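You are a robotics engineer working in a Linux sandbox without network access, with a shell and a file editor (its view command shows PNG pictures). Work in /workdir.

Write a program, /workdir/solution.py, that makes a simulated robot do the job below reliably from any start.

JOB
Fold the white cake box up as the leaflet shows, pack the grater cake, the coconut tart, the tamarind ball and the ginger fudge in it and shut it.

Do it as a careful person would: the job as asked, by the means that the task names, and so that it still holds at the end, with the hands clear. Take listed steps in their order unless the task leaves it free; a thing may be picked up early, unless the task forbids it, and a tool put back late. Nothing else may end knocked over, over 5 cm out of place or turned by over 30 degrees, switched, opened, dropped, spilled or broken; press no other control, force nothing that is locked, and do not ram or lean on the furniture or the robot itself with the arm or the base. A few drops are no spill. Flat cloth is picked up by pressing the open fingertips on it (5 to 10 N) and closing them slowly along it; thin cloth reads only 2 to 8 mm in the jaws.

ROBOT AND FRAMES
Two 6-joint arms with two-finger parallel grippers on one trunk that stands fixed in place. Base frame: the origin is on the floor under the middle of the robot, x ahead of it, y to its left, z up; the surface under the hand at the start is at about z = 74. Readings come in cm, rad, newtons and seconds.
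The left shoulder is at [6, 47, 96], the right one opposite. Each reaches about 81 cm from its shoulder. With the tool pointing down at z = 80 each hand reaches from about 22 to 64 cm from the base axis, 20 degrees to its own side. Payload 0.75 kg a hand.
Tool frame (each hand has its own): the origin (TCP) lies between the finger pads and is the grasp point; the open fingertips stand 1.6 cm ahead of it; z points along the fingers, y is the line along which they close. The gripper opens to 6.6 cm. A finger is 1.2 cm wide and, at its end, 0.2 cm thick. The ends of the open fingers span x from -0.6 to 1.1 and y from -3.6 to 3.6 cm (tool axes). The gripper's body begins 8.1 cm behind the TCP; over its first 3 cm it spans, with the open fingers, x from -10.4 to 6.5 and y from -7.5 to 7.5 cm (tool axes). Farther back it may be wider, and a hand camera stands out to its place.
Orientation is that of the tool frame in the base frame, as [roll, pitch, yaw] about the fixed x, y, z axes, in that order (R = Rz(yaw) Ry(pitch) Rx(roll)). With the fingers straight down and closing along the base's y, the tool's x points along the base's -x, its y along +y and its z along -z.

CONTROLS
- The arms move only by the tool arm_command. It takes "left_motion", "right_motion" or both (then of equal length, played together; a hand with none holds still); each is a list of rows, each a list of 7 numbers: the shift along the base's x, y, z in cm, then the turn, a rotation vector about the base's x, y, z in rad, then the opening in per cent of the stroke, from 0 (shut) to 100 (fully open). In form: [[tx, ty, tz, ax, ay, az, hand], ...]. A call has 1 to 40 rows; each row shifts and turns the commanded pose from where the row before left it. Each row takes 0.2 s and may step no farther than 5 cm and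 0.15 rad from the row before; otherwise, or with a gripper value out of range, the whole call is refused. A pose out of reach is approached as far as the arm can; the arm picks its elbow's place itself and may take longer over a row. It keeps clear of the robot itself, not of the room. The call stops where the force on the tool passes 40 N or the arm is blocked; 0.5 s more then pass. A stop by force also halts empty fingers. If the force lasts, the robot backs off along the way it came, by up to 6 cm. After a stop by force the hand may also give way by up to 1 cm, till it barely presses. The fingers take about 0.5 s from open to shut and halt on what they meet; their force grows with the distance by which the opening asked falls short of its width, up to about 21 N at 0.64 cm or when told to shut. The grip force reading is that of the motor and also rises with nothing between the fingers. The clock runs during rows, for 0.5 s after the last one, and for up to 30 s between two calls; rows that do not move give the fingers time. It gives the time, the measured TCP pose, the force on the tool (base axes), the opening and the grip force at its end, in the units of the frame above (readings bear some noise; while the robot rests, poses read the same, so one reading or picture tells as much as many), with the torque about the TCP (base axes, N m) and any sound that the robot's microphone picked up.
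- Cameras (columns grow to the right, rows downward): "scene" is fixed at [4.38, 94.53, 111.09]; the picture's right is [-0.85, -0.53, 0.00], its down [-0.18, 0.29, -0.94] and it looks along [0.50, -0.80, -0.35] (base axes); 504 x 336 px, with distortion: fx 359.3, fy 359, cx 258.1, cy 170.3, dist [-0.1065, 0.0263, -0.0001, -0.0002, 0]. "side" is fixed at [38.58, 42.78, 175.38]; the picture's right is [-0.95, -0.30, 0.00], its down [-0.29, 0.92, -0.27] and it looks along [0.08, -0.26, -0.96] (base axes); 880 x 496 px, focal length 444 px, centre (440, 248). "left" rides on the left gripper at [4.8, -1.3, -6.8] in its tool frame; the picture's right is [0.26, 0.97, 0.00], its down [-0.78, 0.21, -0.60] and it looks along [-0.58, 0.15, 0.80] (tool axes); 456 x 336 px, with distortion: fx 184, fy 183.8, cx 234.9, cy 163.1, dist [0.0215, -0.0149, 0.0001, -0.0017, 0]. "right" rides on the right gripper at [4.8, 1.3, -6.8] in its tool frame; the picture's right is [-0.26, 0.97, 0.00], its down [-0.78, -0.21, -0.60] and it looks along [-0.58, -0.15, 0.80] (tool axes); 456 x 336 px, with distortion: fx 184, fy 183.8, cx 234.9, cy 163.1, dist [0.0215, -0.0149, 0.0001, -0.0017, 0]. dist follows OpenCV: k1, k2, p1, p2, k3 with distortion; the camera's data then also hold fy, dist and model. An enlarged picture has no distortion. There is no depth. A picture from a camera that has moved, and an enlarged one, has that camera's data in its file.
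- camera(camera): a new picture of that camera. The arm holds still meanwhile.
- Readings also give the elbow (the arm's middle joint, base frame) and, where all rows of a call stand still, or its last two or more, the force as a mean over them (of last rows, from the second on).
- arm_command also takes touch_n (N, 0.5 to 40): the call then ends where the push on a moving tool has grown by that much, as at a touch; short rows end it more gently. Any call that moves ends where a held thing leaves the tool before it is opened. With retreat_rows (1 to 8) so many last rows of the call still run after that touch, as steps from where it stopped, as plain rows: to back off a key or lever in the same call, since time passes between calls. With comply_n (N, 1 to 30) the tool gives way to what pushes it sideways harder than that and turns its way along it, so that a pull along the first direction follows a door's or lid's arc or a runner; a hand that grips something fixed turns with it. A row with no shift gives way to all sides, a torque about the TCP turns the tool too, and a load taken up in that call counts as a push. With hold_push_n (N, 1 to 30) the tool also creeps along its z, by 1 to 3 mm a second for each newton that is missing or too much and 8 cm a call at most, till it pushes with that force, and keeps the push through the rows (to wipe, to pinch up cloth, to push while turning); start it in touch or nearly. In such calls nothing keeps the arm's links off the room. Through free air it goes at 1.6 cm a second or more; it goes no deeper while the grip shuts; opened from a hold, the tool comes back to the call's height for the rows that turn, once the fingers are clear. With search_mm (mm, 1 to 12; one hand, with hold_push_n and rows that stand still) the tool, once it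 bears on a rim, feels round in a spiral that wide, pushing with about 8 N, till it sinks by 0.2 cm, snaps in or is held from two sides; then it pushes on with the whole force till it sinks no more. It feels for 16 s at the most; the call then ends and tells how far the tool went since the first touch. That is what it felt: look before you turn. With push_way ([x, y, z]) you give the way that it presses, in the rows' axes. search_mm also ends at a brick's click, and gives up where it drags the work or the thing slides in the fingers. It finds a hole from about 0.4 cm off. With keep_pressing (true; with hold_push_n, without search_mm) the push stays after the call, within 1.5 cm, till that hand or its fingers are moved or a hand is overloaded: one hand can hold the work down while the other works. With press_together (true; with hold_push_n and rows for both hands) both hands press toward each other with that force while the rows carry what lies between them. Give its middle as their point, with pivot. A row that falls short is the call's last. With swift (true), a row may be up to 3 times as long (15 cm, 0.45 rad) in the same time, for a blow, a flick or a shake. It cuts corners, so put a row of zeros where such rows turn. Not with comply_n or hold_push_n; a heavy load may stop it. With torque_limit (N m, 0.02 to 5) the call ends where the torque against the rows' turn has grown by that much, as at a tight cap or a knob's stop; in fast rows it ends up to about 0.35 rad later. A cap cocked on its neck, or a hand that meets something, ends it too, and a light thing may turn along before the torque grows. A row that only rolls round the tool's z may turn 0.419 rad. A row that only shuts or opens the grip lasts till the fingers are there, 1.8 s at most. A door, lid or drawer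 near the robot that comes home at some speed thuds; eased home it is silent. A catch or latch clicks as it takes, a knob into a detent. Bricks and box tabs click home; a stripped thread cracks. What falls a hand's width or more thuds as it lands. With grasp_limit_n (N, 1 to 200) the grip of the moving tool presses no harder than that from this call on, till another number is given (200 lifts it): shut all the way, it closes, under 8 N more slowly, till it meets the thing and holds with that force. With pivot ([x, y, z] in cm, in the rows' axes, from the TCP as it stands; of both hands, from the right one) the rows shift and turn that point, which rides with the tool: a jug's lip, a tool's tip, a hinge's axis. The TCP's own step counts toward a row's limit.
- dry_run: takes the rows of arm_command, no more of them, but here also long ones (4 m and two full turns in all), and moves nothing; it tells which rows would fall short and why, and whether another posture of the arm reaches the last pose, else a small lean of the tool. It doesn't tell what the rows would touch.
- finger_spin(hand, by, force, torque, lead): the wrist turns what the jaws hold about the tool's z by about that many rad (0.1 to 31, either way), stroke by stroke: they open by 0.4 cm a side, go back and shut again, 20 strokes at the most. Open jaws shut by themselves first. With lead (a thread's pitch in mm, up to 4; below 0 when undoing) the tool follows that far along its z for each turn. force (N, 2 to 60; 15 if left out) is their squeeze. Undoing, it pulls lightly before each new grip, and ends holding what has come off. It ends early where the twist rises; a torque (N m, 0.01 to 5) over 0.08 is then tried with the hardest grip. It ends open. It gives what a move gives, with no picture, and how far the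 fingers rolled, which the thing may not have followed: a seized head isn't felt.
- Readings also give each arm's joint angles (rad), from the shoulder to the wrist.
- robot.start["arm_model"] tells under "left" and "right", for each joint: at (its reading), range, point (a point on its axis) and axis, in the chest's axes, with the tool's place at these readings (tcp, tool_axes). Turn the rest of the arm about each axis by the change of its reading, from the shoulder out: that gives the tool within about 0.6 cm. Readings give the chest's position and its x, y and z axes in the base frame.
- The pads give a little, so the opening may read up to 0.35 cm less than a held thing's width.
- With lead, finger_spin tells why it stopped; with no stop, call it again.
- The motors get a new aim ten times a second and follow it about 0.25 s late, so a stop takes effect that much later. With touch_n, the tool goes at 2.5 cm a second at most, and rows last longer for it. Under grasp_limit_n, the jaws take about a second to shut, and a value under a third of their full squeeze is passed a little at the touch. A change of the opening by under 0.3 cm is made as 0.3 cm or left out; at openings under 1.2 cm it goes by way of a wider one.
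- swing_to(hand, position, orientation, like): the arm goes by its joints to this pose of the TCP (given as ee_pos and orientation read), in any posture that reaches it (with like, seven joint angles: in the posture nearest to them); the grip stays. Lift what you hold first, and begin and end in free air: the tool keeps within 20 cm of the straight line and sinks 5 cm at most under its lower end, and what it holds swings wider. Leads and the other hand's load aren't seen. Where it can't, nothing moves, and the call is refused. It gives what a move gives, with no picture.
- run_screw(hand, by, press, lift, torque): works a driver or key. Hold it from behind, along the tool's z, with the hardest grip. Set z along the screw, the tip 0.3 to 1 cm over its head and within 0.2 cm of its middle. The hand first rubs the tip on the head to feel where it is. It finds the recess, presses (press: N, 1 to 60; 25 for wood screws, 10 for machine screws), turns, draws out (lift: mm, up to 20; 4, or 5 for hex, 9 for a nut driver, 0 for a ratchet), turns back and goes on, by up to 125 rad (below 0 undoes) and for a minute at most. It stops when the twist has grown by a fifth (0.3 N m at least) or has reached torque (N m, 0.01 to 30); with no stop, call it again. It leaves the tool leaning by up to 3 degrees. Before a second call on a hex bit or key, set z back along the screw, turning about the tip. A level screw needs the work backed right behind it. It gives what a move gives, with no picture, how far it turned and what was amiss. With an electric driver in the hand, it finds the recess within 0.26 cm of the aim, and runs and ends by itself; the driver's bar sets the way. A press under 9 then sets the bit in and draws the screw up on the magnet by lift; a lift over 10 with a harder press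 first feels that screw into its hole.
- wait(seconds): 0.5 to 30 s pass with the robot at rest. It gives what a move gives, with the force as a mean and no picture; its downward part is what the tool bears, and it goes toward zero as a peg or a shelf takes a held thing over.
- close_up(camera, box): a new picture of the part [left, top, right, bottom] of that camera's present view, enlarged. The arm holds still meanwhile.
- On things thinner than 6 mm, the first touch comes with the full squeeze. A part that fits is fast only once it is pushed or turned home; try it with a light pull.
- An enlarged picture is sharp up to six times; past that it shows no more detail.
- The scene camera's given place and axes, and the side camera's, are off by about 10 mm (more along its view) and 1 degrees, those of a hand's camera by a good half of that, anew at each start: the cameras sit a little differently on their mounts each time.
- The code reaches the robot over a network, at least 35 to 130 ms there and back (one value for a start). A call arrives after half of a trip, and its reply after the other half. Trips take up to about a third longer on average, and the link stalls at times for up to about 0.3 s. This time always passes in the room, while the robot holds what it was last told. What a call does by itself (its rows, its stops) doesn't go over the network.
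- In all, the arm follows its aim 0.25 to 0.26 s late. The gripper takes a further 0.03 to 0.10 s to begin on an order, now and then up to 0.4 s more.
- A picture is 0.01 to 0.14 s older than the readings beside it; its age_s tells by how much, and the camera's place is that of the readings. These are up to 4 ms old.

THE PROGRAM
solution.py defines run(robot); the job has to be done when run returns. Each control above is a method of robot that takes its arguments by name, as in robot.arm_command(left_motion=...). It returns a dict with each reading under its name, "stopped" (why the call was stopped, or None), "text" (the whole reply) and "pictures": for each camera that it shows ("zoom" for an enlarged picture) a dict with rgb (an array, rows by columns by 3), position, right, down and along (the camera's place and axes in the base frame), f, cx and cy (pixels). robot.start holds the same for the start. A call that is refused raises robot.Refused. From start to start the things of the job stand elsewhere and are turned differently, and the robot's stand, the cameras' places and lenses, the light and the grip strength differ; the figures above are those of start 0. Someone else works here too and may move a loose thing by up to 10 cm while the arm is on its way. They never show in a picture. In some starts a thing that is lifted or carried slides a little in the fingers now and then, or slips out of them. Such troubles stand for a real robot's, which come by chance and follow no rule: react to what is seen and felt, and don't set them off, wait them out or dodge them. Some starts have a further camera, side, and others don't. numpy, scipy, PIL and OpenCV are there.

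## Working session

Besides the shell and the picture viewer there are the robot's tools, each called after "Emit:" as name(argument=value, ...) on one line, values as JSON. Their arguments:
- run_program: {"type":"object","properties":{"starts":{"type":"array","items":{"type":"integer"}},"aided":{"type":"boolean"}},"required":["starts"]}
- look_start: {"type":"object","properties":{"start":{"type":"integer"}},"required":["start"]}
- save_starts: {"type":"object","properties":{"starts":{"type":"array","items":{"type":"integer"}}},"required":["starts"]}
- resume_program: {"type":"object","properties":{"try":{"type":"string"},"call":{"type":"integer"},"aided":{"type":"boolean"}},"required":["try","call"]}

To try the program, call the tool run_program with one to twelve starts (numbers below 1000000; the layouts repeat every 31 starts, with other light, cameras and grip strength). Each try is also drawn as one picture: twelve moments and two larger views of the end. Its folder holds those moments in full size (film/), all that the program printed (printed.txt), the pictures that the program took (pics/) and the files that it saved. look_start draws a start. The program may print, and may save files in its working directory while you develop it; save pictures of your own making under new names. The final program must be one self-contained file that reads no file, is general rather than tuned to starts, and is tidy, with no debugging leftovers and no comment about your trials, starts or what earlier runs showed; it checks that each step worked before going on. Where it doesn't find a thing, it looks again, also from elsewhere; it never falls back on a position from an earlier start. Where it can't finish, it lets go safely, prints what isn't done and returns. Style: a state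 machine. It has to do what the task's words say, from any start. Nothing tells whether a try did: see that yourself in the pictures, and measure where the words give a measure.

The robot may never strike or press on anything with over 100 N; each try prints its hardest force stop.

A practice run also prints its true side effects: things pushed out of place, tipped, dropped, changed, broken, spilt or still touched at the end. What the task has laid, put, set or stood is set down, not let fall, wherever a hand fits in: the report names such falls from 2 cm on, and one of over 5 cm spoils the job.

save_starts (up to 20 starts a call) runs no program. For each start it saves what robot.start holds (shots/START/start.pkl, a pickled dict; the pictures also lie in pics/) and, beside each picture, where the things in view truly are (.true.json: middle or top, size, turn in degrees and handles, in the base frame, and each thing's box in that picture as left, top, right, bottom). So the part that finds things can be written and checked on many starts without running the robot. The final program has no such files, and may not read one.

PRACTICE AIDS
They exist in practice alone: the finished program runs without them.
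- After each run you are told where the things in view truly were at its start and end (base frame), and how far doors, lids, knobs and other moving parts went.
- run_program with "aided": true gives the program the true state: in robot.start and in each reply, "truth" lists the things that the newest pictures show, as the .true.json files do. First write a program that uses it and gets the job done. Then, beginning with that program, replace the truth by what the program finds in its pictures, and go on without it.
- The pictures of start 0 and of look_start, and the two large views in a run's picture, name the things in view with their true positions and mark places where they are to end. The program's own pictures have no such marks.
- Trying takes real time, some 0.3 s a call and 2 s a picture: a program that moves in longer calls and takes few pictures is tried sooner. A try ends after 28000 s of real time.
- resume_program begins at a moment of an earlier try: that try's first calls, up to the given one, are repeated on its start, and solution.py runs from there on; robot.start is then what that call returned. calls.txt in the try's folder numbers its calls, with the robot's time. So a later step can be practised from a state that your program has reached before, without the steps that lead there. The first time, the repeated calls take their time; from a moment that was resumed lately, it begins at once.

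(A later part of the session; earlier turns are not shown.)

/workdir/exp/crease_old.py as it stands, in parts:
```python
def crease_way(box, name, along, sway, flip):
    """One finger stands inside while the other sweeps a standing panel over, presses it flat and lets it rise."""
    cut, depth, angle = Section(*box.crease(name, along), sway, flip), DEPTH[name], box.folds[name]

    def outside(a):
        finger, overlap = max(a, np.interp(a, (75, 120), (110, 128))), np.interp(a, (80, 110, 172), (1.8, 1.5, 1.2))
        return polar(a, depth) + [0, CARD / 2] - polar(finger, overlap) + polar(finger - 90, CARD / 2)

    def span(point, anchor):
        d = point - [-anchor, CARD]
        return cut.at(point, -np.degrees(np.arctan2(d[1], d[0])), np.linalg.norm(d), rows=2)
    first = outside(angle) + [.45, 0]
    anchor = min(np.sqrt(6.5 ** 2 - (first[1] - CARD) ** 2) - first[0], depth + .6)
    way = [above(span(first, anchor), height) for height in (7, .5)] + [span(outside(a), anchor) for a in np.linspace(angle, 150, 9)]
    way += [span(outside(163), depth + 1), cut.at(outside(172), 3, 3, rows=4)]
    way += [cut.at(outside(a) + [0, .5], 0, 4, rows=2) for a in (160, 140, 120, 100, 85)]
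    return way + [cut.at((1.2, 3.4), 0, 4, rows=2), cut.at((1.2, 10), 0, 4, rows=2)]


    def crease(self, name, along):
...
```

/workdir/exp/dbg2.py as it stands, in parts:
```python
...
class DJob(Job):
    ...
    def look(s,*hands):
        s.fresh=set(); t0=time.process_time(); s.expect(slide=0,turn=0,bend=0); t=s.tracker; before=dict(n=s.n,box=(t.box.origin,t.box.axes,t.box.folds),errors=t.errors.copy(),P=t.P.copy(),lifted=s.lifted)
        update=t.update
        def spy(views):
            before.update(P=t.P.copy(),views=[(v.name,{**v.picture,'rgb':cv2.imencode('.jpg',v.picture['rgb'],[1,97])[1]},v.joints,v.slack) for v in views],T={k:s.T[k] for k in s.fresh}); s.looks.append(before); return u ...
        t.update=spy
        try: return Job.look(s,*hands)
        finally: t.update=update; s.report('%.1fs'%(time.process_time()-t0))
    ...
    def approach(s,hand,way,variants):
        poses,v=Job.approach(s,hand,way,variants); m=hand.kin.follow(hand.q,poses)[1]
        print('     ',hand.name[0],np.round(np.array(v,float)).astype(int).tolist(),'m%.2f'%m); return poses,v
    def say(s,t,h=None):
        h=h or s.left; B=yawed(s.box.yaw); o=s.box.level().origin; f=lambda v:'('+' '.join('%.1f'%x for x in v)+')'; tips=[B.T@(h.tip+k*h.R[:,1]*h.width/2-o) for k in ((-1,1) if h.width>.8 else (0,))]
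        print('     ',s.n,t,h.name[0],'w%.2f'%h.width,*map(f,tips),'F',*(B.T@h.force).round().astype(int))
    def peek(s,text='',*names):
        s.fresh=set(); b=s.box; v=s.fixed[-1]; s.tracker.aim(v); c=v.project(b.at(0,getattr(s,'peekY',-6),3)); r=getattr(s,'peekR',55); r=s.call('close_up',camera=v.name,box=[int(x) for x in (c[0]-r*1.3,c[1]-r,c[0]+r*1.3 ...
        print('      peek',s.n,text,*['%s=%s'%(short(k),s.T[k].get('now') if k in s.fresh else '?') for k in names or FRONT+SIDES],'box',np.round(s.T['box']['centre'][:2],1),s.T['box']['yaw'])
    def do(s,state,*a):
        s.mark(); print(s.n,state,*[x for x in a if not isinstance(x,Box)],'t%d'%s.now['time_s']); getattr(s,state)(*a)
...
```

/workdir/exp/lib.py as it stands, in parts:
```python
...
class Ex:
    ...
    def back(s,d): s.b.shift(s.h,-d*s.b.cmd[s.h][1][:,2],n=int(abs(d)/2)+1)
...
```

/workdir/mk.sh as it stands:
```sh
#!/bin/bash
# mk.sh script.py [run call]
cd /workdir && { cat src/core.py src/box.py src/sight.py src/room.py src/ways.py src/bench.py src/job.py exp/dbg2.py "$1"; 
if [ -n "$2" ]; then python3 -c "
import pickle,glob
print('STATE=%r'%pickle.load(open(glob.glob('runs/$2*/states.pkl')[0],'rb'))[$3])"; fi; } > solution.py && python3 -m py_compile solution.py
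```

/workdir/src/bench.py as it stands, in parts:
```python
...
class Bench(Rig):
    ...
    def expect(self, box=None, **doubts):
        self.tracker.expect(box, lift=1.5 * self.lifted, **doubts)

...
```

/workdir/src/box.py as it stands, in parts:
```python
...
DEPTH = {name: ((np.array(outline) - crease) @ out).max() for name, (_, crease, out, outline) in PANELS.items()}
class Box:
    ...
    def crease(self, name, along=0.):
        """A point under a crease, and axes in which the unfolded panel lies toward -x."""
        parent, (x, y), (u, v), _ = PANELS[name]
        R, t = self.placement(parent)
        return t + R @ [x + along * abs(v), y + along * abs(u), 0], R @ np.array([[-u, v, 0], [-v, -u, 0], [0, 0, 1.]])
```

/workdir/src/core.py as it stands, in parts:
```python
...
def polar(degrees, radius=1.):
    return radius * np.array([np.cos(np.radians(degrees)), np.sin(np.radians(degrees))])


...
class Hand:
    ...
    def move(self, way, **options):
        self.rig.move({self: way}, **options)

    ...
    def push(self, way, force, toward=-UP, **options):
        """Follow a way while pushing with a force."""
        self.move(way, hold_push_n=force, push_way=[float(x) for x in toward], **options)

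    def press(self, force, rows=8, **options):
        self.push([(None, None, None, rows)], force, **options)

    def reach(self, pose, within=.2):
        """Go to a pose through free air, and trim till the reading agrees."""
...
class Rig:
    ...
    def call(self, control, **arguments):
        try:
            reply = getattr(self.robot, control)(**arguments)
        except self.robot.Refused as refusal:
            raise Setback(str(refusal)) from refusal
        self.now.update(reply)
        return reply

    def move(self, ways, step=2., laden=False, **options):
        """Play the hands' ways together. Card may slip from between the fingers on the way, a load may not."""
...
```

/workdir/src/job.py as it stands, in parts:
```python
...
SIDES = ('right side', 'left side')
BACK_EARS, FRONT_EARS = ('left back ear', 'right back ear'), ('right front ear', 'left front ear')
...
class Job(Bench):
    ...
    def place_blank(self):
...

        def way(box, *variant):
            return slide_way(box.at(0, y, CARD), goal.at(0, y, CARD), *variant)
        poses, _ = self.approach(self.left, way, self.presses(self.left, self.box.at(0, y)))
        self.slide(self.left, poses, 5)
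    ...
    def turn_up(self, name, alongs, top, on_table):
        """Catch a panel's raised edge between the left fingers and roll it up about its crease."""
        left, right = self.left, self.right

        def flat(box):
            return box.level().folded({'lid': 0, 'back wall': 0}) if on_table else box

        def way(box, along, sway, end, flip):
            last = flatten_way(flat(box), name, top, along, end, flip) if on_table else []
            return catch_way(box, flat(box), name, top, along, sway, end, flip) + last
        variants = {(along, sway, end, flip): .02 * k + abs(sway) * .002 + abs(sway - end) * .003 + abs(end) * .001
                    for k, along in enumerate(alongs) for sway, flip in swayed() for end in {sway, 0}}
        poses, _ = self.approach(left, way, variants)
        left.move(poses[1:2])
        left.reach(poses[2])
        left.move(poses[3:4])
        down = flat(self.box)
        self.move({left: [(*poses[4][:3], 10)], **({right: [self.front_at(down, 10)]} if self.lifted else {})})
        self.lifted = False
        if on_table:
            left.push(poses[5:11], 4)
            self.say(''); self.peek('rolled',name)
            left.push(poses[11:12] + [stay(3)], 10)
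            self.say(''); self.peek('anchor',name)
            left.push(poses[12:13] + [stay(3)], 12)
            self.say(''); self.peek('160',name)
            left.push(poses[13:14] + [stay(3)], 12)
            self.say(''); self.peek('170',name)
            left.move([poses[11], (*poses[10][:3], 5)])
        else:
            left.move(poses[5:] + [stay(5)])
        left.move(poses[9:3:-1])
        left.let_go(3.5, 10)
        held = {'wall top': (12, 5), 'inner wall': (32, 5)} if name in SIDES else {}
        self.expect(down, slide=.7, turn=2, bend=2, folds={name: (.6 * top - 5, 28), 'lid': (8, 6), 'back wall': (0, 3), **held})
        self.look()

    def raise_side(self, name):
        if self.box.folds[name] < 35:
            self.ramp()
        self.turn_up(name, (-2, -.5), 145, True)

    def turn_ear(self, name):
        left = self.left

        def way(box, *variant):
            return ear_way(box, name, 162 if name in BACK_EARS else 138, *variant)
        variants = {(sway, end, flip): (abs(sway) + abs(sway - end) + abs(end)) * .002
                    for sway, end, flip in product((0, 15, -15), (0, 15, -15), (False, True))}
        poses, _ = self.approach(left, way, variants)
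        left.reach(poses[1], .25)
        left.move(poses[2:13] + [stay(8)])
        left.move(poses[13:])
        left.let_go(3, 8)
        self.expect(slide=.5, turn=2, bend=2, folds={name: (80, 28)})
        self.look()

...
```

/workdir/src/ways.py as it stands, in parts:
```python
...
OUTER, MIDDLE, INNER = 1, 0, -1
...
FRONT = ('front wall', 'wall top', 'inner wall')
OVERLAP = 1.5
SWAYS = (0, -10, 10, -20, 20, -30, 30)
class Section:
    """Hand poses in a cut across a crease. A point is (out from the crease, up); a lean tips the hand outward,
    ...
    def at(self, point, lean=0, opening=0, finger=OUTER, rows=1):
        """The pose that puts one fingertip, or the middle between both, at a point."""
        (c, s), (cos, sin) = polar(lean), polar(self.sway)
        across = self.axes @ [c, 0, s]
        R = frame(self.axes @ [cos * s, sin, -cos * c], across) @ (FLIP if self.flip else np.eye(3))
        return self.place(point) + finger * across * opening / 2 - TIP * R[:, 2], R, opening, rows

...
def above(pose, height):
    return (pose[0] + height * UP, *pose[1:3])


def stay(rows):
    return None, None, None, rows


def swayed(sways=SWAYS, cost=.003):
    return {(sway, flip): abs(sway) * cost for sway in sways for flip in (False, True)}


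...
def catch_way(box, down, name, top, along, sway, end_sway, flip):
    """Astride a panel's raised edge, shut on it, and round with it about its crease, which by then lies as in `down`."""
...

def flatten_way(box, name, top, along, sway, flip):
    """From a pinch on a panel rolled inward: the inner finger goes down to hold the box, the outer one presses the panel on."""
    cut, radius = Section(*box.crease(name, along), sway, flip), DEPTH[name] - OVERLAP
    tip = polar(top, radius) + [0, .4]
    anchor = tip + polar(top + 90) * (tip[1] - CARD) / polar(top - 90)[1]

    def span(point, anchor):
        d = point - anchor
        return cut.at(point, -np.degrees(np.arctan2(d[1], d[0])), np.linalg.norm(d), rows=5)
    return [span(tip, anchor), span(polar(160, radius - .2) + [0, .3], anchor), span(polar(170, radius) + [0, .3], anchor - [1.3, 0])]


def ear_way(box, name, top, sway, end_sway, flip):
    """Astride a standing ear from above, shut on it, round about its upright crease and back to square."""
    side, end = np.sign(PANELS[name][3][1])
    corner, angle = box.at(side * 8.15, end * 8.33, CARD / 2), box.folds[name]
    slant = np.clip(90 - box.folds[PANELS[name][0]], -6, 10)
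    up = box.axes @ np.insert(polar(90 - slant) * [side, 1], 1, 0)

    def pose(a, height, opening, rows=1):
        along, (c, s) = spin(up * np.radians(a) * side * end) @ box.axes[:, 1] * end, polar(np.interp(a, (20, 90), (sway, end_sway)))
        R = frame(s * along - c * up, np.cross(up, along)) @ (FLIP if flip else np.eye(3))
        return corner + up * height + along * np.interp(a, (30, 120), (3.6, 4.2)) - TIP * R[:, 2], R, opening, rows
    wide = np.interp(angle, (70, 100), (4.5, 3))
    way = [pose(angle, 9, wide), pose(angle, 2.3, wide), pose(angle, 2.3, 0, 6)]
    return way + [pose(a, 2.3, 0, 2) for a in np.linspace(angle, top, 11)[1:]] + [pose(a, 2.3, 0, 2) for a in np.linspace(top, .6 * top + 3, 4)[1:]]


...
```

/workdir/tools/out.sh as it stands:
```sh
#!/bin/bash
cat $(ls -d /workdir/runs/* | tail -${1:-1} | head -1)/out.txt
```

Emit:
resume_program(try="121_start0", call=300, aided=true)

```text
start 0: the program ran to its end; ended at 530 s after 100 calls; force stops 0; side effects: sweet box inner is still touched; picture: runs/140_start0/film.png
truly, at the start (base frame, cm): white cake box middle [41.0, 19.8, 74.1], turned 17.0 degrees; grater cake middle [45.0, -8.2, 75.5], turned -69.0 degrees; white cake box inside top [41.0, 19.9, 74.3], turned 17.0 degrees; coconut tart middle [47.3, -15.9, 75.4], turned -73.0 degrees; tamarind ball middle [53.0, -5.7, 75.7], turned -73.0 degrees; ginger fudge middle [55.4, -13.4, 75.4], turned 7.0 degrees; white cake box left side middle [30.9, 16.7, 74.1], turned to 0.0 degrees (shut 90.0, open 0.0); white cake box left front ear middle [34.1, 5.9, 74.1], turned to -0.0 degrees (shut 90.0, open 0.0); white cake box front wall middle [44.2, 9.1, 74.1], turned to -0.0 degrees (shut 90.0,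 open 0.0); white cake box wall top middle [45.0, 6.4, 74.1], turned to -0.0 degrees (shut 90.0, open 0.0); white cake box left back ear middle [27.7, 27.3, 74.1], turned to 0.0 degrees (shut 90.0, open 0.0); cooling tray middle [50.2, -10.8, 74.6], turned -73.0 degrees; white cake box inner wall middle [45.8, 3.8, 74.1], turned to 0.0 degrees (shut 90.0, open 0.0); white cake box back wall middle [37.9, 30.4, 74.1], turned to -0.0 degrees (shut 90.0, open 0.0); white cake box right side middle [51.2, 22.8, 74.1], turned to 0.0 degrees (shut 90.0, open 0.0); white cake box right front ear middle [54.4, 12.0, 74.1], turned to -0.0 degrees (shut 90.0, open 0.0)
truly, at the end (base frame, cm): white cake box middle [39.6, 22.9, 74.1], turned -8.0 degrees; grater cake middle [45.0, -8.2, 75.5], turned -69.0 degrees; white cake box inside top [39.6, 23.0, 74.3], turned -8.0 degrees; coconut tart middle [47.3, -15.9, 75.4], turned -73.0 degrees; tamarind ball middle [53.0, -5.7, 75.7], turned -73.0 degrees; ginger fudge middle [55.4, -13.4, 75.4], turned 7.0 degrees; white cake box inner wall middle [38.7, 17.1, 79.5], turned to 76.7 degrees (shut 90.0, open 0.0); white cake box wall top middle [38.4, 14.6, 79.4], turned to 14.9 degrees (shut 90.0, open 0.0); white cake box front wall middle [38.4, 14.4, 76.6], turned to 91.9 degrees (shut 90.0, open 0.0); white cake box left front ear middle [32.7, 15.9, 77.1], turned to 98.2 degrees (shut 90.0, open 0.0); white cake box right front ear middle [44.2, 14.2, 77.1], turned to 98.2 degrees (shut 90.0, open 0.0); white cake box left side middle [31.0, 24.1, 76.6], turned to 78.8 degrees (shut 90.0, open 0.0); white cake box right side middle [48.1, 21.7, 76.6], turned to 78.8 degrees (shut 90.0, open 0.0); white cake box left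 back ear middle [34.9, 32.3, 77.1], turned to 83.4 degrees (shut 90.0, open 0.0); white cake box right back ear middle [46.6, 30.5, 77.1], turned to 85.3 degrees (shut 90.0, open 0.0); white cake box back wall middle [41.1, 33.9, 74.6], turned to 9.7 degrees (shut 90.0, open 0.0)
truly, parts that move: white cake box left side turns from 90 (shut) to 0 (open) degrees: 0 at the start, 0 to 84.6 on the way, 78.8 at the end; white cake box left front ear turns from 90 (shut) to 0 (open) degrees: -0 at the start, -1.4 to 138.9 on the way, 98.2 at the end; white cake box front wall turns from 90 (shut) to 0 (open) degrees: -0 at the start, -6.5 to 93.8 on the way, 91.9 at the end; white cake box wall top turns from 90 (shut) to 0 (open) degrees: -0 at the start, -6.5 to 18.4 on the way, 14.9 at the end; white cake box left back ear turns from 90 (shut) to 0 (open) degrees: 0 at the start, -1 to 151.5 on the way, 83.4 at the end; white cake box inner wall turns from 90 (shut) to 0 (open) degrees: 0 at the start, -4.9 to 76.7 on the way, 76.7 at the end; white cake box back wall turns from 90 (shut) to 0 (open) degrees: -0 at the start, -0.4 to 55.8 on the way, 9.7 at the end; white cake box right side turns from 90 (shut) to 0 (open) degrees: 0 at the start, 0 to 85.1 on the way, 78.8 at the end
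```

```bash
cd /workdir; tools/out.sh | grep -v "^   [0-9]" ; tools/out.sh | grep "fear" | grep "^   [0-9]" | cut -c1-200
```

```text
300 turn_front_ear right front ear t394
      r [65, 30, 1] m0.25
      l [15, 0, 1] m0.21
327 turn_front_ear left front ear t435
      r [76, 36, 0] m0.26
      l [15, 0, 0] m0.11
353 lift_front t474
      l [-32, 10, 1] m0.31
      r [0, 0] m0.18
      l [0, 0] m0.28
      387  l w0.20 (0.1 -4.7 6.9) F -7 -1 7
      peek 388 rolled fwall=92.3 top=18.2 inner=44.3 Rside=76.0 Lside=75.9 Lfear=98.2 box [39.3 22.2] -8.0
[-1.48  5.67]
      389  l w1.26 (0.5 -4.7 7.2) (0.5 -3.9 6.2) F -4 0 -1
      peek 390  fwall=92.1 top=16.0 inner=39.6 Rside=76.0 Lside=76.0 Lfear=97.7 box [39.7 22.7] -8.0
      391  l w3.06 (0.4 -4.3 6.8) (0.4 -1.7 5.3) F -1 0 1
      peek 392  fwall=92.6 top=18.4 inner=43.4 Rside=76.0 Lside=76.0 Lfear=99.9 box [39.6 22.8] -8.0
      393  l w4.25 (0.3 -4.5 6.4) (0.3 -0.3 5.6) F -5 3 12
      peek 394  fwall=92.2 top=18.3 inner=53.4 Rside=76.7 Lside=76.7 Lfear=98.4 box [39.6 22.9] -8.0
      395  l w4.18 (0.3 -4.4 6.1) (0.3 -0.3 7.1) F -2 3 14
      peek 396  fwall=92.2 top=16.7 inner=63.7 Rside=77.4 Lside=77.4 Lfear=98.6 box [39.6 22.9] -8.0
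      397  l w4.11 (0.3 -4.4 5.9) (0.3 -0.4 6.8) F 11 -7 27
      peek 398  fwall=92.0 top=14.7 inner=73.2 Rside=78.2 Lside=78.2 Lfear=98.2 box [39.6 22.9] -8.0
      399  l w4.05 (0.3 -4.4 5.7) (0.3 -0.4 6.7) F -1 3 34
      peek 400  fwall=91.9 top=14.9 inner=76.6 Rside=78.8 Lside=78.8 Lfear=98.2 box [39.6 22.9] -8.0
END 400
   325 0.86 1.7s (38.7 21.0 -9) d[-0.4 -0.3 -0.1] -0 Rfear=77/75
   351 0.89 1.9s (38.6 21.4 -8) d[-0.4 -0.2 -0.1] -0 Lfear=77/75
```

```bash
cd /workdir; python3 - <<'E'
import re
p='src/job.py'; s=open(p).read()
s=s.replace("return ear_way(box, name, 162 if name in BACK_EARS else 138, *variant)","return ear_way(box, name, 165, *variant)")
a=s.index("        def way(box, along, sway, end, flip):\n            last = flatten_way"); b=s.index("        variants = {(along, sway, end, flip): .02")
s=s[:a]+"""        def way(box, *variant):
            return catch_way(box, flat(box), name, min(top, 147), *variant)
"""+s[b:]
s=s.replace("""        poses, _ = self.approach(left, way, variants)
        left.move(poses[1:2])
        left.reach(poses[2])
""","""        _, variant = self.approach(left, way, variants)
        poses = catch_way(self.box, flat(self.box), name, top, *variant)
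        left.move(poses[1:2])
        left.reach(poses[2])
""")
a=s.index("            left.push(poses[5:11], 4)"); b=s.index("        else:\n            left.move(poses[5:] + [stay(5)])")
s=s[:a]+"""            left.push(poses[5:] + [stay(10)], 4)
            self.say(''); self.peek('rolled',*SIDES,'left front ear','right front ear')
            left.push([stay(20)], 4)
"""+s[b:]
s=s.replace("self.turn_up(name, (-2, -.5), 145, True)","self.turn_up(name, (-2, -.5), 158, True)")
open(p,'w').write(s)
p='src/ways.py'; s=open(p).read()
a=s.index("def flatten_way"); b=s.index("def ear_way")
s=s[:a]+s[b:]
s=s.replace("OVERLAP = 1.5","OVERLAP = 1.8")
open(p,'w').write(s)
E
cat exp/s5.py; ./mk.sh exp/s5.py 116 159
```

```text
def script(j):
    j.peekY=0; j.peekR=70
    for e in SIDES: j.do('raise_side',e)
```

Emit:
resume_program(try="116_start0", call=159, aided=true)

```text
start 0: the program ran to its end; ended at 203 s after 16 calls; force stops 1, the hardest at 53 N; side effects: sweet box inner is still touched; sweet box right side is still touched; sweet box is still touched; picture: runs/141_start0/film.png
truly, at the start (base frame, cm): white cake box middle [41.0, 19.8, 74.1], turned 17.0 degrees; grater cake middle [45.0, -8.2, 75.5], turned -69.0 degrees; white cake box inside top [41.0, 19.9, 74.3], turned 17.0 degrees; coconut tart middle [47.3, -15.9, 75.4], turned -73.0 degrees; tamarind ball middle [53.0, -5.7, 75.7], turned -73.0 degrees; ginger fudge middle [55.4, -13.4, 75.4], turned 7.0 degrees; white cake box left side middle [30.9, 16.7, 74.1], turned to 0.0 degrees (shut 90.0, open 0.0); white cake box left front ear middle [34.1, 5.9, 74.1], turned to -0.0 degrees (shut 90.0, open 0.0); white cake box front wall middle [44.2, 9.1, 74.1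], turned to -0.0 degrees (shut 90.0, open 0.0); white cake box wall top middle [45.0, 6.4, 74.1], turned to -0.0 degrees (shut 90.0, open 0.0); white cake box left back ear middle [27.7, 27.3, 74.1], turned to 0.0 degrees (shut 90.0, open 0.0); cooling tray middle [50.2, -10.8, 74.6], turned -73.0 degrees; white cake box inner wall middle [45.8, 3.8, 74.1], turned to 0.0 degrees (shut 90.0, open 0.0); white cake box back wall middle [37.9, 30.4, 74.1], turned to -0.0 degrees (shut 90.0, open 0.0); white cake box right side middle [51.2, 22.8, 74.1], turned to 0.0 degrees (shut 90.0, open 0.0); white cake box right front ear middle [54.4, 12.0, 74.1], turned to -0.0 degrees (shut 90.0, open 0.0)
truly, at the end (base frame, cm): white cake box middle [44.1, 22.0, 74.9], turned 10.0 degrees; grater cake middle [45.0, -8.2, 75.5], turned -69.0 degrees; white cake box inside top [44.0, 22.2, 75.1], turned 10.0 degrees; coconut tart middle [47.3, -15.9, 75.4], turned -73.0 degrees; tamarind ball middle [53.0, -5.7, 75.7], turned -73.0 degrees; ginger fudge middle [55.4, -13.4, 75.4], turned 7.0 degrees; white cake box right side middle [50.1, 23.1, 77.1], turned to 138.8 degrees (shut 90.0, open 0.0); white cake box inner wall middle [46.6, 6.3, 76.9], turned to 33.7 degrees (shut 90.0, open 0.0); white cake box wall top middle [46.4, 8.3, 75.1], turned to 11.4 degrees (shut 90.0, open 0.0); white cake box front wall middle [46.0, 11.1, 75.0], turned to 1.3 degrees (shut 90.0, open 0.0); white cake box left front ear middle [35.6, 9.2, 74.2], turned to 0.4 degrees (shut 90.0, open 0.0); white cake box right front ear middle [52.3, 12.1, 77.5], turned to -8.7 degrees (shut 90.0, open 0.0); white cake box right back ear middle [48.5, 34.0, 77.4], turned to -8.6 degrees (shut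 90.0, open 0.0); white cake box back wall middle [42.2, 33.0, 74.9], turned to 0.0 degrees (shut 90.0, open 0.0); white cake box left side middle [33.6, 20.2, 74.1], turned to 5.4 degrees (shut 90.0, open 0.0); cooling tray middle [50.2, -10.8, 74.6], turned -73.0 degrees
truly, parts that move: white cake box left side turns from 90 (shut) to 0 (open) degrees: 0 at the start, 0 to 5.4 on the way, 5.4 at the end; white cake box left front ear turns from 90 (shut) to 0 (open) degrees: -0 at the start, -0 to 0.4 on the way, 0.4 at the end; white cake box front wall turns from 90 (shut) to 0 (open) degrees: -0 at the start, -0 to 7 on the way, 1.3 at the end; white cake box wall top turns from 90 (shut) to 0 (open) degrees: -0 at the start, -0.3 to 14.8 on the way, 11.4 at the end; white cake box left back ear turns from 90 (shut) to 0 (open) degrees: 0 at the start, 0 to 0.1 on the way, 0.1 at the end; white cake box inner wall turns from 90 (shut) to 0 (open) degrees: 0 at the start, 0 to 33.7 on the way, 33.7 at the end; white cake box back wall turns from 90 (shut) to 0 (open) degrees: -0 at the start, -2.7 to 2.1 on the way, 0 at the end; white cake box right side turns from 90 (shut) to 0 (open) degrees: 0 at the start, 0 to 138.8 on the way, 138.8 at the end
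```

```bash
cd /workdir; tools/out.sh | cut -c1-200
```

```text
159 raise_side right side t182
   164 0.97 0.3s (43.1 22.5 10) d[-0.5 -0.3  0. ] -0 fwall=8/7 top=6/8 inner=20/19 lid=16/16
   169 0.96 0.3s (43.1 22.5 10) d[-0.5 -0.4 -0. ] -0
      l [0, 10, 10, 1] m0.19
EXC 175 (x) for x in toward], **options)
    ~~~~~~~~~^^^^^^^^^^^^^^^^^^^^^^^^^^^^^^^^^^^^^^^^^^^^^^^^^^^^^^^^^^^^^^^^^^^^^^^^
  File "solution.py", line 205, in move
    self.rig.move({self: way}, **options)
    ~~~~~~~~~~~~~^^^^^^^^^^^^^^^^^^^^^^^^
  File "solution.py", line 277, in move
    raise Setback(reply['stopped'])
<run_path>.Setback: stopped in row 13 (left hand): the force on the tool passed its limit at 53 N (the readings are from after the stop); the commanded pose is now the measured one

END 175
```

```bash
cd /workdir; python3 - <<'E'
p='src/job.py'; s=open(p).read()
s=s.replace("name, min(top, 147), *variant)","name, top, *variant)")
s=s.replace("""        _, variant = self.approach(left, way, variants)
        poses = catch_way(self.box, flat(self.box), name, top, *variant)
""","""        poses, _ = self.approach(left, way, variants)
""")
a=s.index("            left.push(poses[5:] + [stay(10)], 4)"); b=s.index("        else:\n            left.move(poses[5:] + [stay(5)])")
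s=s[:a]+"""            left.push(poses[5:] + [stay(8)], 4)
"""+s[b:]
s=s.replace("self.turn_up(name, (-2, -.5), 158, True)","self.turn_up(name, (-2, -.5), 143, True)")
s=s.replace("    def turn_ear(self, name):",'''    def crease(self, name, alongs):
        """Press a standing panel right down, so that it springs back to square."""
        left = self.left

        def way(box, *variant):
            return crease_way(box, name, *variant)
        variants = {(along, sway, flip): .02 * k + abs(sway) * .003 for k, along in enumerate(alongs) for sway, flip in swayed()}
        poses, _ = self.approach(left, way, variants)
        left.reach(poses[1], .3)
        for p in poses[2:]:
            left.move([p]); self.peek('',*SIDES)
        left.press(16, 10); self.peek('',*SIDES)
        left.move([poses[-3], poses[-5], above(poses[0], 2)])
        self.expect(slide=1, turn=3, bend=2, folds={name: (90, 12)})
        self.look()

    def turn_ear(self, name):''')
open(p,'w').write(s)
p='src/ways.py'; s=open(p).read()
s=s.replace("def ear_way(",'''def crease_way(box, name, along, sway, flip):
    """The shut fingers lean over a standing panel and bear its edge inward and down with their sloping back."""
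    cut, depth = Section(*box.crease(name, along), sway, flip), DEPTH[name]

    def pose(angle, lift=0):
        lean = np.interp(angle, (120, 160), (-50, -36))
        return cut.at(polar(angle, depth) - polar(112 - lean, 1.4) + [0, .3 + lift], lean, 0, MIDDLE, 3)
    angle = box.folds[name]
    return [pose(angle, 5), pose(angle, .8), pose(angle + 5, -.3)] + [pose(a, -.5) for a in np.linspace(angle + 20, 165, 5)]


def ear_way(''')
open(p,'w').write(s)
E
cat > exp/s5.py <<'E'
def script(j):
    j.peekY=0; j.peekR=70
    for e in SIDES: j.do('raise_side',e)
    j.verbose='l'
    for e in SIDES: j.do('crease',e,(-2,0,-4))
E
./mk.sh exp/s5.py 116 159
```

```text
(no output)
```

Emit:
resume_program(try="116_start0", call=159, aided=true)

```text
start 0: the program ran to its end; ended at 258 s after 64 calls; force stops 1, the hardest at 48 N; side effects: sweet box inner is still touched; sweet box right side is still touched; picture: runs/142_start0/film.png
truly, at the start (base frame, cm): white cake box middle [41.0, 19.8, 74.1], turned 17.0 degrees; grater cake middle [45.0, -8.2, 75.5], turned -69.0 degrees; white cake box inside top [41.0, 19.9, 74.3], turned 17.0 degrees; coconut tart middle [47.3, -15.9, 75.4], turned -73.0 degrees; tamarind ball middle [53.0, -5.7, 75.7], turned -73.0 degrees; ginger fudge middle [55.4, -13.4, 75.4], turned 7.0 degrees; white cake box left side middle [30.9, 16.7, 74.1], turned to 0.0 degrees (shut 90.0, open 0.0); white cake box left front ear middle [34.1, 5.9, 74.1], turned to -0.0 degrees (shut 90.0, open 0.0); white cake box front wall middle [44.2, 9.1, 74.1], turned to -0.0 degrees (shut 90.0, open 0.0); white cake box wall top middle [45.0, 6.4, 74.1], turned to -0.0 degrees (shut 90.0, open 0.0); white cake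 box left back ear middle [27.7, 27.3, 74.1], turned to 0.0 degrees (shut 90.0, open 0.0); cooling tray middle [50.2, -10.8, 74.6], turned -73.0 degrees; white cake box inner wall middle [45.8, 3.8, 74.1], turned to 0.0 degrees (shut 90.0, open 0.0); white cake box back wall middle [37.9, 30.4, 74.1], turned to -0.0 degrees (shut 90.0, open 0.0); white cake box right side middle [51.2, 22.8, 74.1], turned to 0.0 degrees (shut 90.0, open 0.0); white cake box right front ear middle [54.4, 12.0, 74.1], turned to -0.0 degrees (shut 90.0, open 0.0)
truly, at the end (base frame, cm): white cake box middle [44.3, 22.2, 74.1], turned 8.0 degrees; grater cake middle [45.0, -8.2, 75.5], turned -69.0 degrees; white cake box inside top [44.3, 22.3, 74.3], turned 8.0 degrees; coconut tart middle [47.3, -15.9, 75.4], turned -73.0 degrees; tamarind ball middle [53.0, -5.7, 75.7], turned -73.0 degrees; ginger fudge middle [55.4, -13.4, 75.4], turned 7.0 degrees; white cake box right side middle [50.5, 23.0, 75.7], turned to 141.1 degrees (shut 90.0, open 0.0); white cake box inner wall middle [46.5, 6.4, 76.1], turned to 37.4 degrees (shut 90.0, open 0.0); white cake box wall top middle [46.2, 8.4, 74.2], turned to 10.0 degrees (shut 90.0, open 0.0); white cake box left front ear middle [37.1, 9.8, 76.5], turned to -1.4 degrees (shut 90.0, open 0.0); white cake box front wall middle [45.8, 11.1, 74.1], turned to -0.0 degrees (shut 90.0, open 0.0); white cake box right front ear middle [52.5, 12.0, 76.3], turned to -15.6 degrees (shut 90.0, open 0.0); white cake box right back ear middle [49.5, 33.9, 76.3], turned to -15.8 degrees (shut 90.0, open 0.0); white cake box left side middle [35.6, 21.0, 76.5], turned to 75.6 degrees (shut 90.0, open 0.0); white cake box back wall middle [42.8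, 33.2, 74.1], turned to 0.0 degrees (shut 90.0, open 0.0); cooling tray middle [50.2, -10.8, 74.6], turned -73.0 degrees
truly, parts that move: white cake box left side turns from 90 (shut) to 0 (open) degrees: 0 at the start, 0 to 139.5 on the way, 75.6 at the end; white cake box left front ear turns from 90 (shut) to 0 (open) degrees: -0 at the start, -6.7 to 0.6 on the way, -1.4 at the end; white cake box front wall turns from 90 (shut) to 0 (open) degrees: -0 at the start, -0 to 6.9 on the way, -0 at the end; white cake box wall top turns from 90 (shut) to 0 (open) degrees: -0 at the start, -0 to 14.8 on the way, 10 at the end; white cake box left back ear turns from 90 (shut) to 0 (open) degrees: 0 at the start, -6.8 to 1.8 on the way, -1 at the end; white cake box inner wall turns from 90 (shut) to 0 (open) degrees: 0 at the start, 0 to 37.4 on the way, 37.4 at the end; white cake box back wall turns from 90 (shut) to 0 (open) degrees: -0 at the start, -1.5 to 2.5 on the way, 0 at the end; white cake box right side turns from 90 (shut) to 0 (open) degrees: 0 at the start, 0 to 144 on the way, 141.1 at the end
```

```bash
cd /workdir; tools/out.sh | cut -c1-200
```

```text
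159 raise_side right side t182
   164 0.97 0.3s (43.1 22.4 10) d[-0.5 -0.3  0.1] -0 fwall=8/7 top=6/7 inner=20/19 lid=16/16
   169 0.95 0.3s (43.1 22.5 10) d[-0.5 -0.3  0. ] -0
      l [-2, 10, 10, 1] m0.16
   182 0.87 1.7s (42.9 21.8 11) d[-0.5 -0.3 -0. ] -0 fwall=5/2 inner=30/33 Rside=75/76
182 raise_side left side t210
   187 0.89 0.3s (43.1 22.8 11) d[-0.5 -0.3  0. ] -0 inner=22/24
   192 0.90 0.3s (43.1 22.8 11) d[-0.5 -0.3  0. ] -0
      l [-2, 0, 0, 0] m0.14
   204 0.86 1.8s (43.2 22.0 9) d[-0.5 -0.4 -0. ] -1 inner=32/35 Lside=76/76
204 crease right side (-2, 0, -4) t238
      205  l w0.00 (10.4 -1.7 9.0) F -2 2 3
   209 0.90 0.3s (43.2 22.0 9) d[-0.4 -0.3 -0. ] -1
      210  l w0.00 (10.9 -2.2 9.6) F 7 -10 -5
      l [-2, 0, 0] m0.29
      211  l w0.00 (10.7 -1.9 5.8) F 1 -4 3
      212  l w0.00 (10.8 -2.0 5.4) F -5 8 4
      213  l w0.00 (10.3 -2.0 4.6) F 2 -1 4
      peek 214  Rside=75.3 Lside=75.7 box [43.6 22.3] 10.0
      215  l w0.00 (9.5 -2.0 4.8) F 9 -6 -1
      peek 216  Rside=86.2 Lside=75.7 box [43.6 22.3] 10.0
      217  l w0.00 (7.8 -2.0 4.6) F 5 -3 3
      peek 218  Rside=105.6 Lside=75.7 box [43.6 22.3] 10.0
      219  l w0.00 (6.0 -2.4 3.1) F -1 1 14
      peek 220  Rside=139.2 Lside=75.6 box [44.3 22.2] 8.0
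      221  l w0.00 (5.7 -2.4 2.7) F -11 9 25
      peek 222  Rside=144.0 Lside=75.6 box [44.3 22.2] 8.0
      223  l w0.00 (6.0 -2.5 2.9) F 5 -1 4
EXC 223 ~~~~~~~~~~~~^^^^
  File "solution.py", line 1253, in crease
    left.move([p]); self.peek('',*SIDES)
    ~~~~~~~~~^^^^^
  File "solution.py", line 205, in move
    self.rig.move({self: way}, **options)
    ~~~~~~~~~~~~~^^^^^^^^^^^^^^^^^^^^^^^^
  File "solution.py", line 277, in move
    raise Setback(reply['stopped'])
<run_path>.Setback: stopped in row 3 (left hand): the force on the tool passed its limit at 48 N (the readings are from after the stop); the commanded pose is now the measured one

END 223
```

```bash
cd /workdir; cat > exp/s5.py <<'E'
def script(j):
    j.peekY=0; j.peekR=70; left=j.left; name='right side'
    poses,_=j.approach(left,lambda box,*v:crease_way(box,name,*v),{(-2,0,False):0})
    left.reach(poses[1],.3); left.move(poses[2:5])
    for t in (2,5,10,30,30):
        left.move([poses[4],above(poses[5],.6)]); left.press(12,6); j.peek('down',*SIDES); j.call('wait',seconds=t); j.say('')
        left.move([poses[4],poses[3],above(poses[1],1)]); j.peek('after %d'%t,*SIDES)
        left.move([poses[1],poses[2],poses[3]])
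    left.move([above(poses[1],3)]); j.call('wait',seconds=30);  j.peek('later',*SIDES)
E
./mk.sh exp/s5.py 142 204
```

```text
(no output)
```

Emit:
resume_program(try="142_start0", call=204, aided=true)

```text
start 0: the program ran to its end; ended at 402 s after 47 calls; force stops 0; side effects: sweet box inner is still touched; picture: runs/143_start0/film.png
truly, at the start (base frame, cm): white cake box middle [41.0, 19.8, 74.1], turned 17.0 degrees; grater cake middle [45.0, -8.2, 75.5], turned -69.0 degrees; white cake box inside top [41.0, 19.9, 74.3], turned 17.0 degrees; coconut tart middle [47.3, -15.9, 75.4], turned -73.0 degrees; tamarind ball middle [53.0, -5.7, 75.7], turned -73.0 degrees; ginger fudge middle [55.4, -13.4, 75.4], turned 7.0 degrees; white cake box left side middle [30.9, 16.7, 74.1], turned to 0.0 degrees (shut 90.0, open 0.0); white cake box left front ear middle [34.1, 5.9, 74.1], turned to -0.0 degrees (shut 90.0, open 0.0); white cake box front wall middle [44.2, 9.1, 74.1], turned to -0.0 degrees (shut 90.0, open 0.0); white cake box wall top middle [45.0, 6.4, 74.1], turned to -0.0 degrees (shut 90.0, open 0.0); white cake box left back ear middle [27.7, 27.3, 74.1], turned to 0.0 degrees (shut 90.0, open 0.0); cooling tray middle [50.2, -10.8, 74.6], turned -73.0 degrees; white cake box inner wall middle [45.8, 3.8, 74.1], turned to 0.0 degrees (shut 90.0, open 0.0); white cake box back wall middle [37.9, 30.4, 74.1], turned to -0.0 degrees (shut 90.0, open 0.0); white cake box right side middle [51.2, 22.8, 74.1], turned to 0.0 degrees (shut 90.0, open 0.0); white cake box right front ear middle [54.4, 12.0, 74.1], turned to -0.0 degrees (shut 90.0, open 0.0)
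truly, at the end (base frame, cm): white cake box middle [44.6, 22.1, 74.2], turned 7.0 degrees; grater cake middle [45.0, -8.2, 75.5], turned -69.0 degrees; white cake box inside top [44.5, 22.3, 74.3], turned 7.0 degrees; coconut tart middle [47.3, -15.9, 75.4], turned -73.0 degrees; tamarind ball middle [53.0, -5.7, 75.7], turned -73.0 degrees; ginger fudge middle [55.4, -13.4, 75.4], turned 7.0 degrees; white cake box inner wall middle [46.5, 6.4, 76.0], turned to 38.0 degrees (shut 90.0, open 0.0); white cake box wall top middle [46.2, 8.3, 74.2], turned to 9.3 degrees (shut 90.0, open 0.0); white cake box left front ear middle [37.2, 9.9, 76.5], turned to -1.2 degrees (shut 90.0, open 0.0); white cake box right side middle [53.0, 23.2, 76.6], turned to 81.5 degrees (shut 90.0, open 0.0); white cake box front wall middle [45.9, 11.1, 74.1], turned to -0.0 degrees (shut 90.0, open 0.0); white cake box right front ear middle [54.4, 12.0, 76.6], turned to -1.4 degrees (shut 90.0, open 0.0); white cake box right back ear middle [51.7, 34.2, 76.6], turned to -0.9 degrees (shut 90.0, open 0.0); white cake box left side middle [35.9, 21.1, 76.5], turned to 75.4 degrees (shut 90.0, open 0.0); cooling tray middle [50.2, -10.8, 74.6], turned -73.0 degrees; white cake box back wall middle [43.2, 33.2, 74.2], turned to -0.0 degrees (shut 90.0, open 0.0)
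truly, parts that move: white cake box left side turns from 90 (shut) to 0 (open) degrees: 0 at the start, 0 to 139.5 on the way, 75.4 at the end; white cake box left front ear turns from 90 (shut) to 0 (open) degrees: -0 at the start, -6.7 to 0.6 on the way, -1.2 at the end; white cake box front wall turns from 90 (shut) to 0 (open) degrees: -0 at the start, -0.1 to 6.9 on the way, -0 at the end; white cake box wall top turns from 90 (shut) to 0 (open) degrees: -0 at the start, -0 to 14.8 on the way, 9.3 at the end; white cake box left back ear turns from 90 (shut) to 0 (open) degrees: 0 at the start, -6.8 to 1.8 on the way, -1 at the end; white cake box inner wall turns from 90 (shut) to 0 (open) degrees: 0 at the start, 0 to 38 on the way, 38 at the end; white cake box back wall turns from 90 (shut) to 0 (open) degrees: -0 at the start, -1.5 to 2.5 on the way, -0 at the end; white cake box right side turns from 90 (shut) to 0 (open) degrees: 0 at the start, 0 to 140.9 on the way, 81.5 at the end
```

```bash
cd /workdir; tools/out.sh | cut -c1-200
```

```text
   209 0.90 0.3s (43.2 22.0 9) d[-0.5 -0.3 -0. ] -1 top=12/11 inner=32/36 lid=14/? Lside=76/76 Rside=75/76
      l [-2, 0, 0] m0.29
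      peek 216 down Rside=136.4 Lside=75.6 box [43.8 22.3] 9.0
      217  l w0.00 (6.1 -2.5 3.2) F -6 5 12
      peek 219 after 2 Rside=78.8 Lside=75.6 box [43.8 22.3] 9.0
      peek 223 down Rside=129.4 Lside=75.5 box [44.3 22.2] 8.0
      224  l w0.00 (6.4 -2.5 3.7) F -5 4 11
      peek 226 after 5 Rside=78.8 Lside=75.5 box [44.2 22.2] 8.0
      peek 230 down Rside=136.1 Lside=75.5 box [44.3 22.2] 8.0
      231  l w0.00 (6.3 -2.5 3.3) F -5 5 12
      peek 233 after 10 Rside=79.6 Lside=75.5 box [44.4 22.2] 8.0
      peek 237 down Rside=135.4 Lside=75.5 box [44.5 22.1] 7.0
      238  l w0.00 (6.2 -2.5 3.2) F -4 3 10
      peek 240 after 30 Rside=81.0 Lside=75.5 box [44.5 22.1] 7.0
      peek 244 down Rside=136.6 Lside=75.5 box [44.6 22.1] 7.0
      245  l w0.00 (6.3 -2.4 3.1) F -3 2 11
      peek 247 after 30 Rside=81.7 Lside=75.4 box [44.6 22.1] 7.0
      peek 251 later Rside=81.5 Lside=75.4 box [44.6 22.1] 7.0
END 251
```

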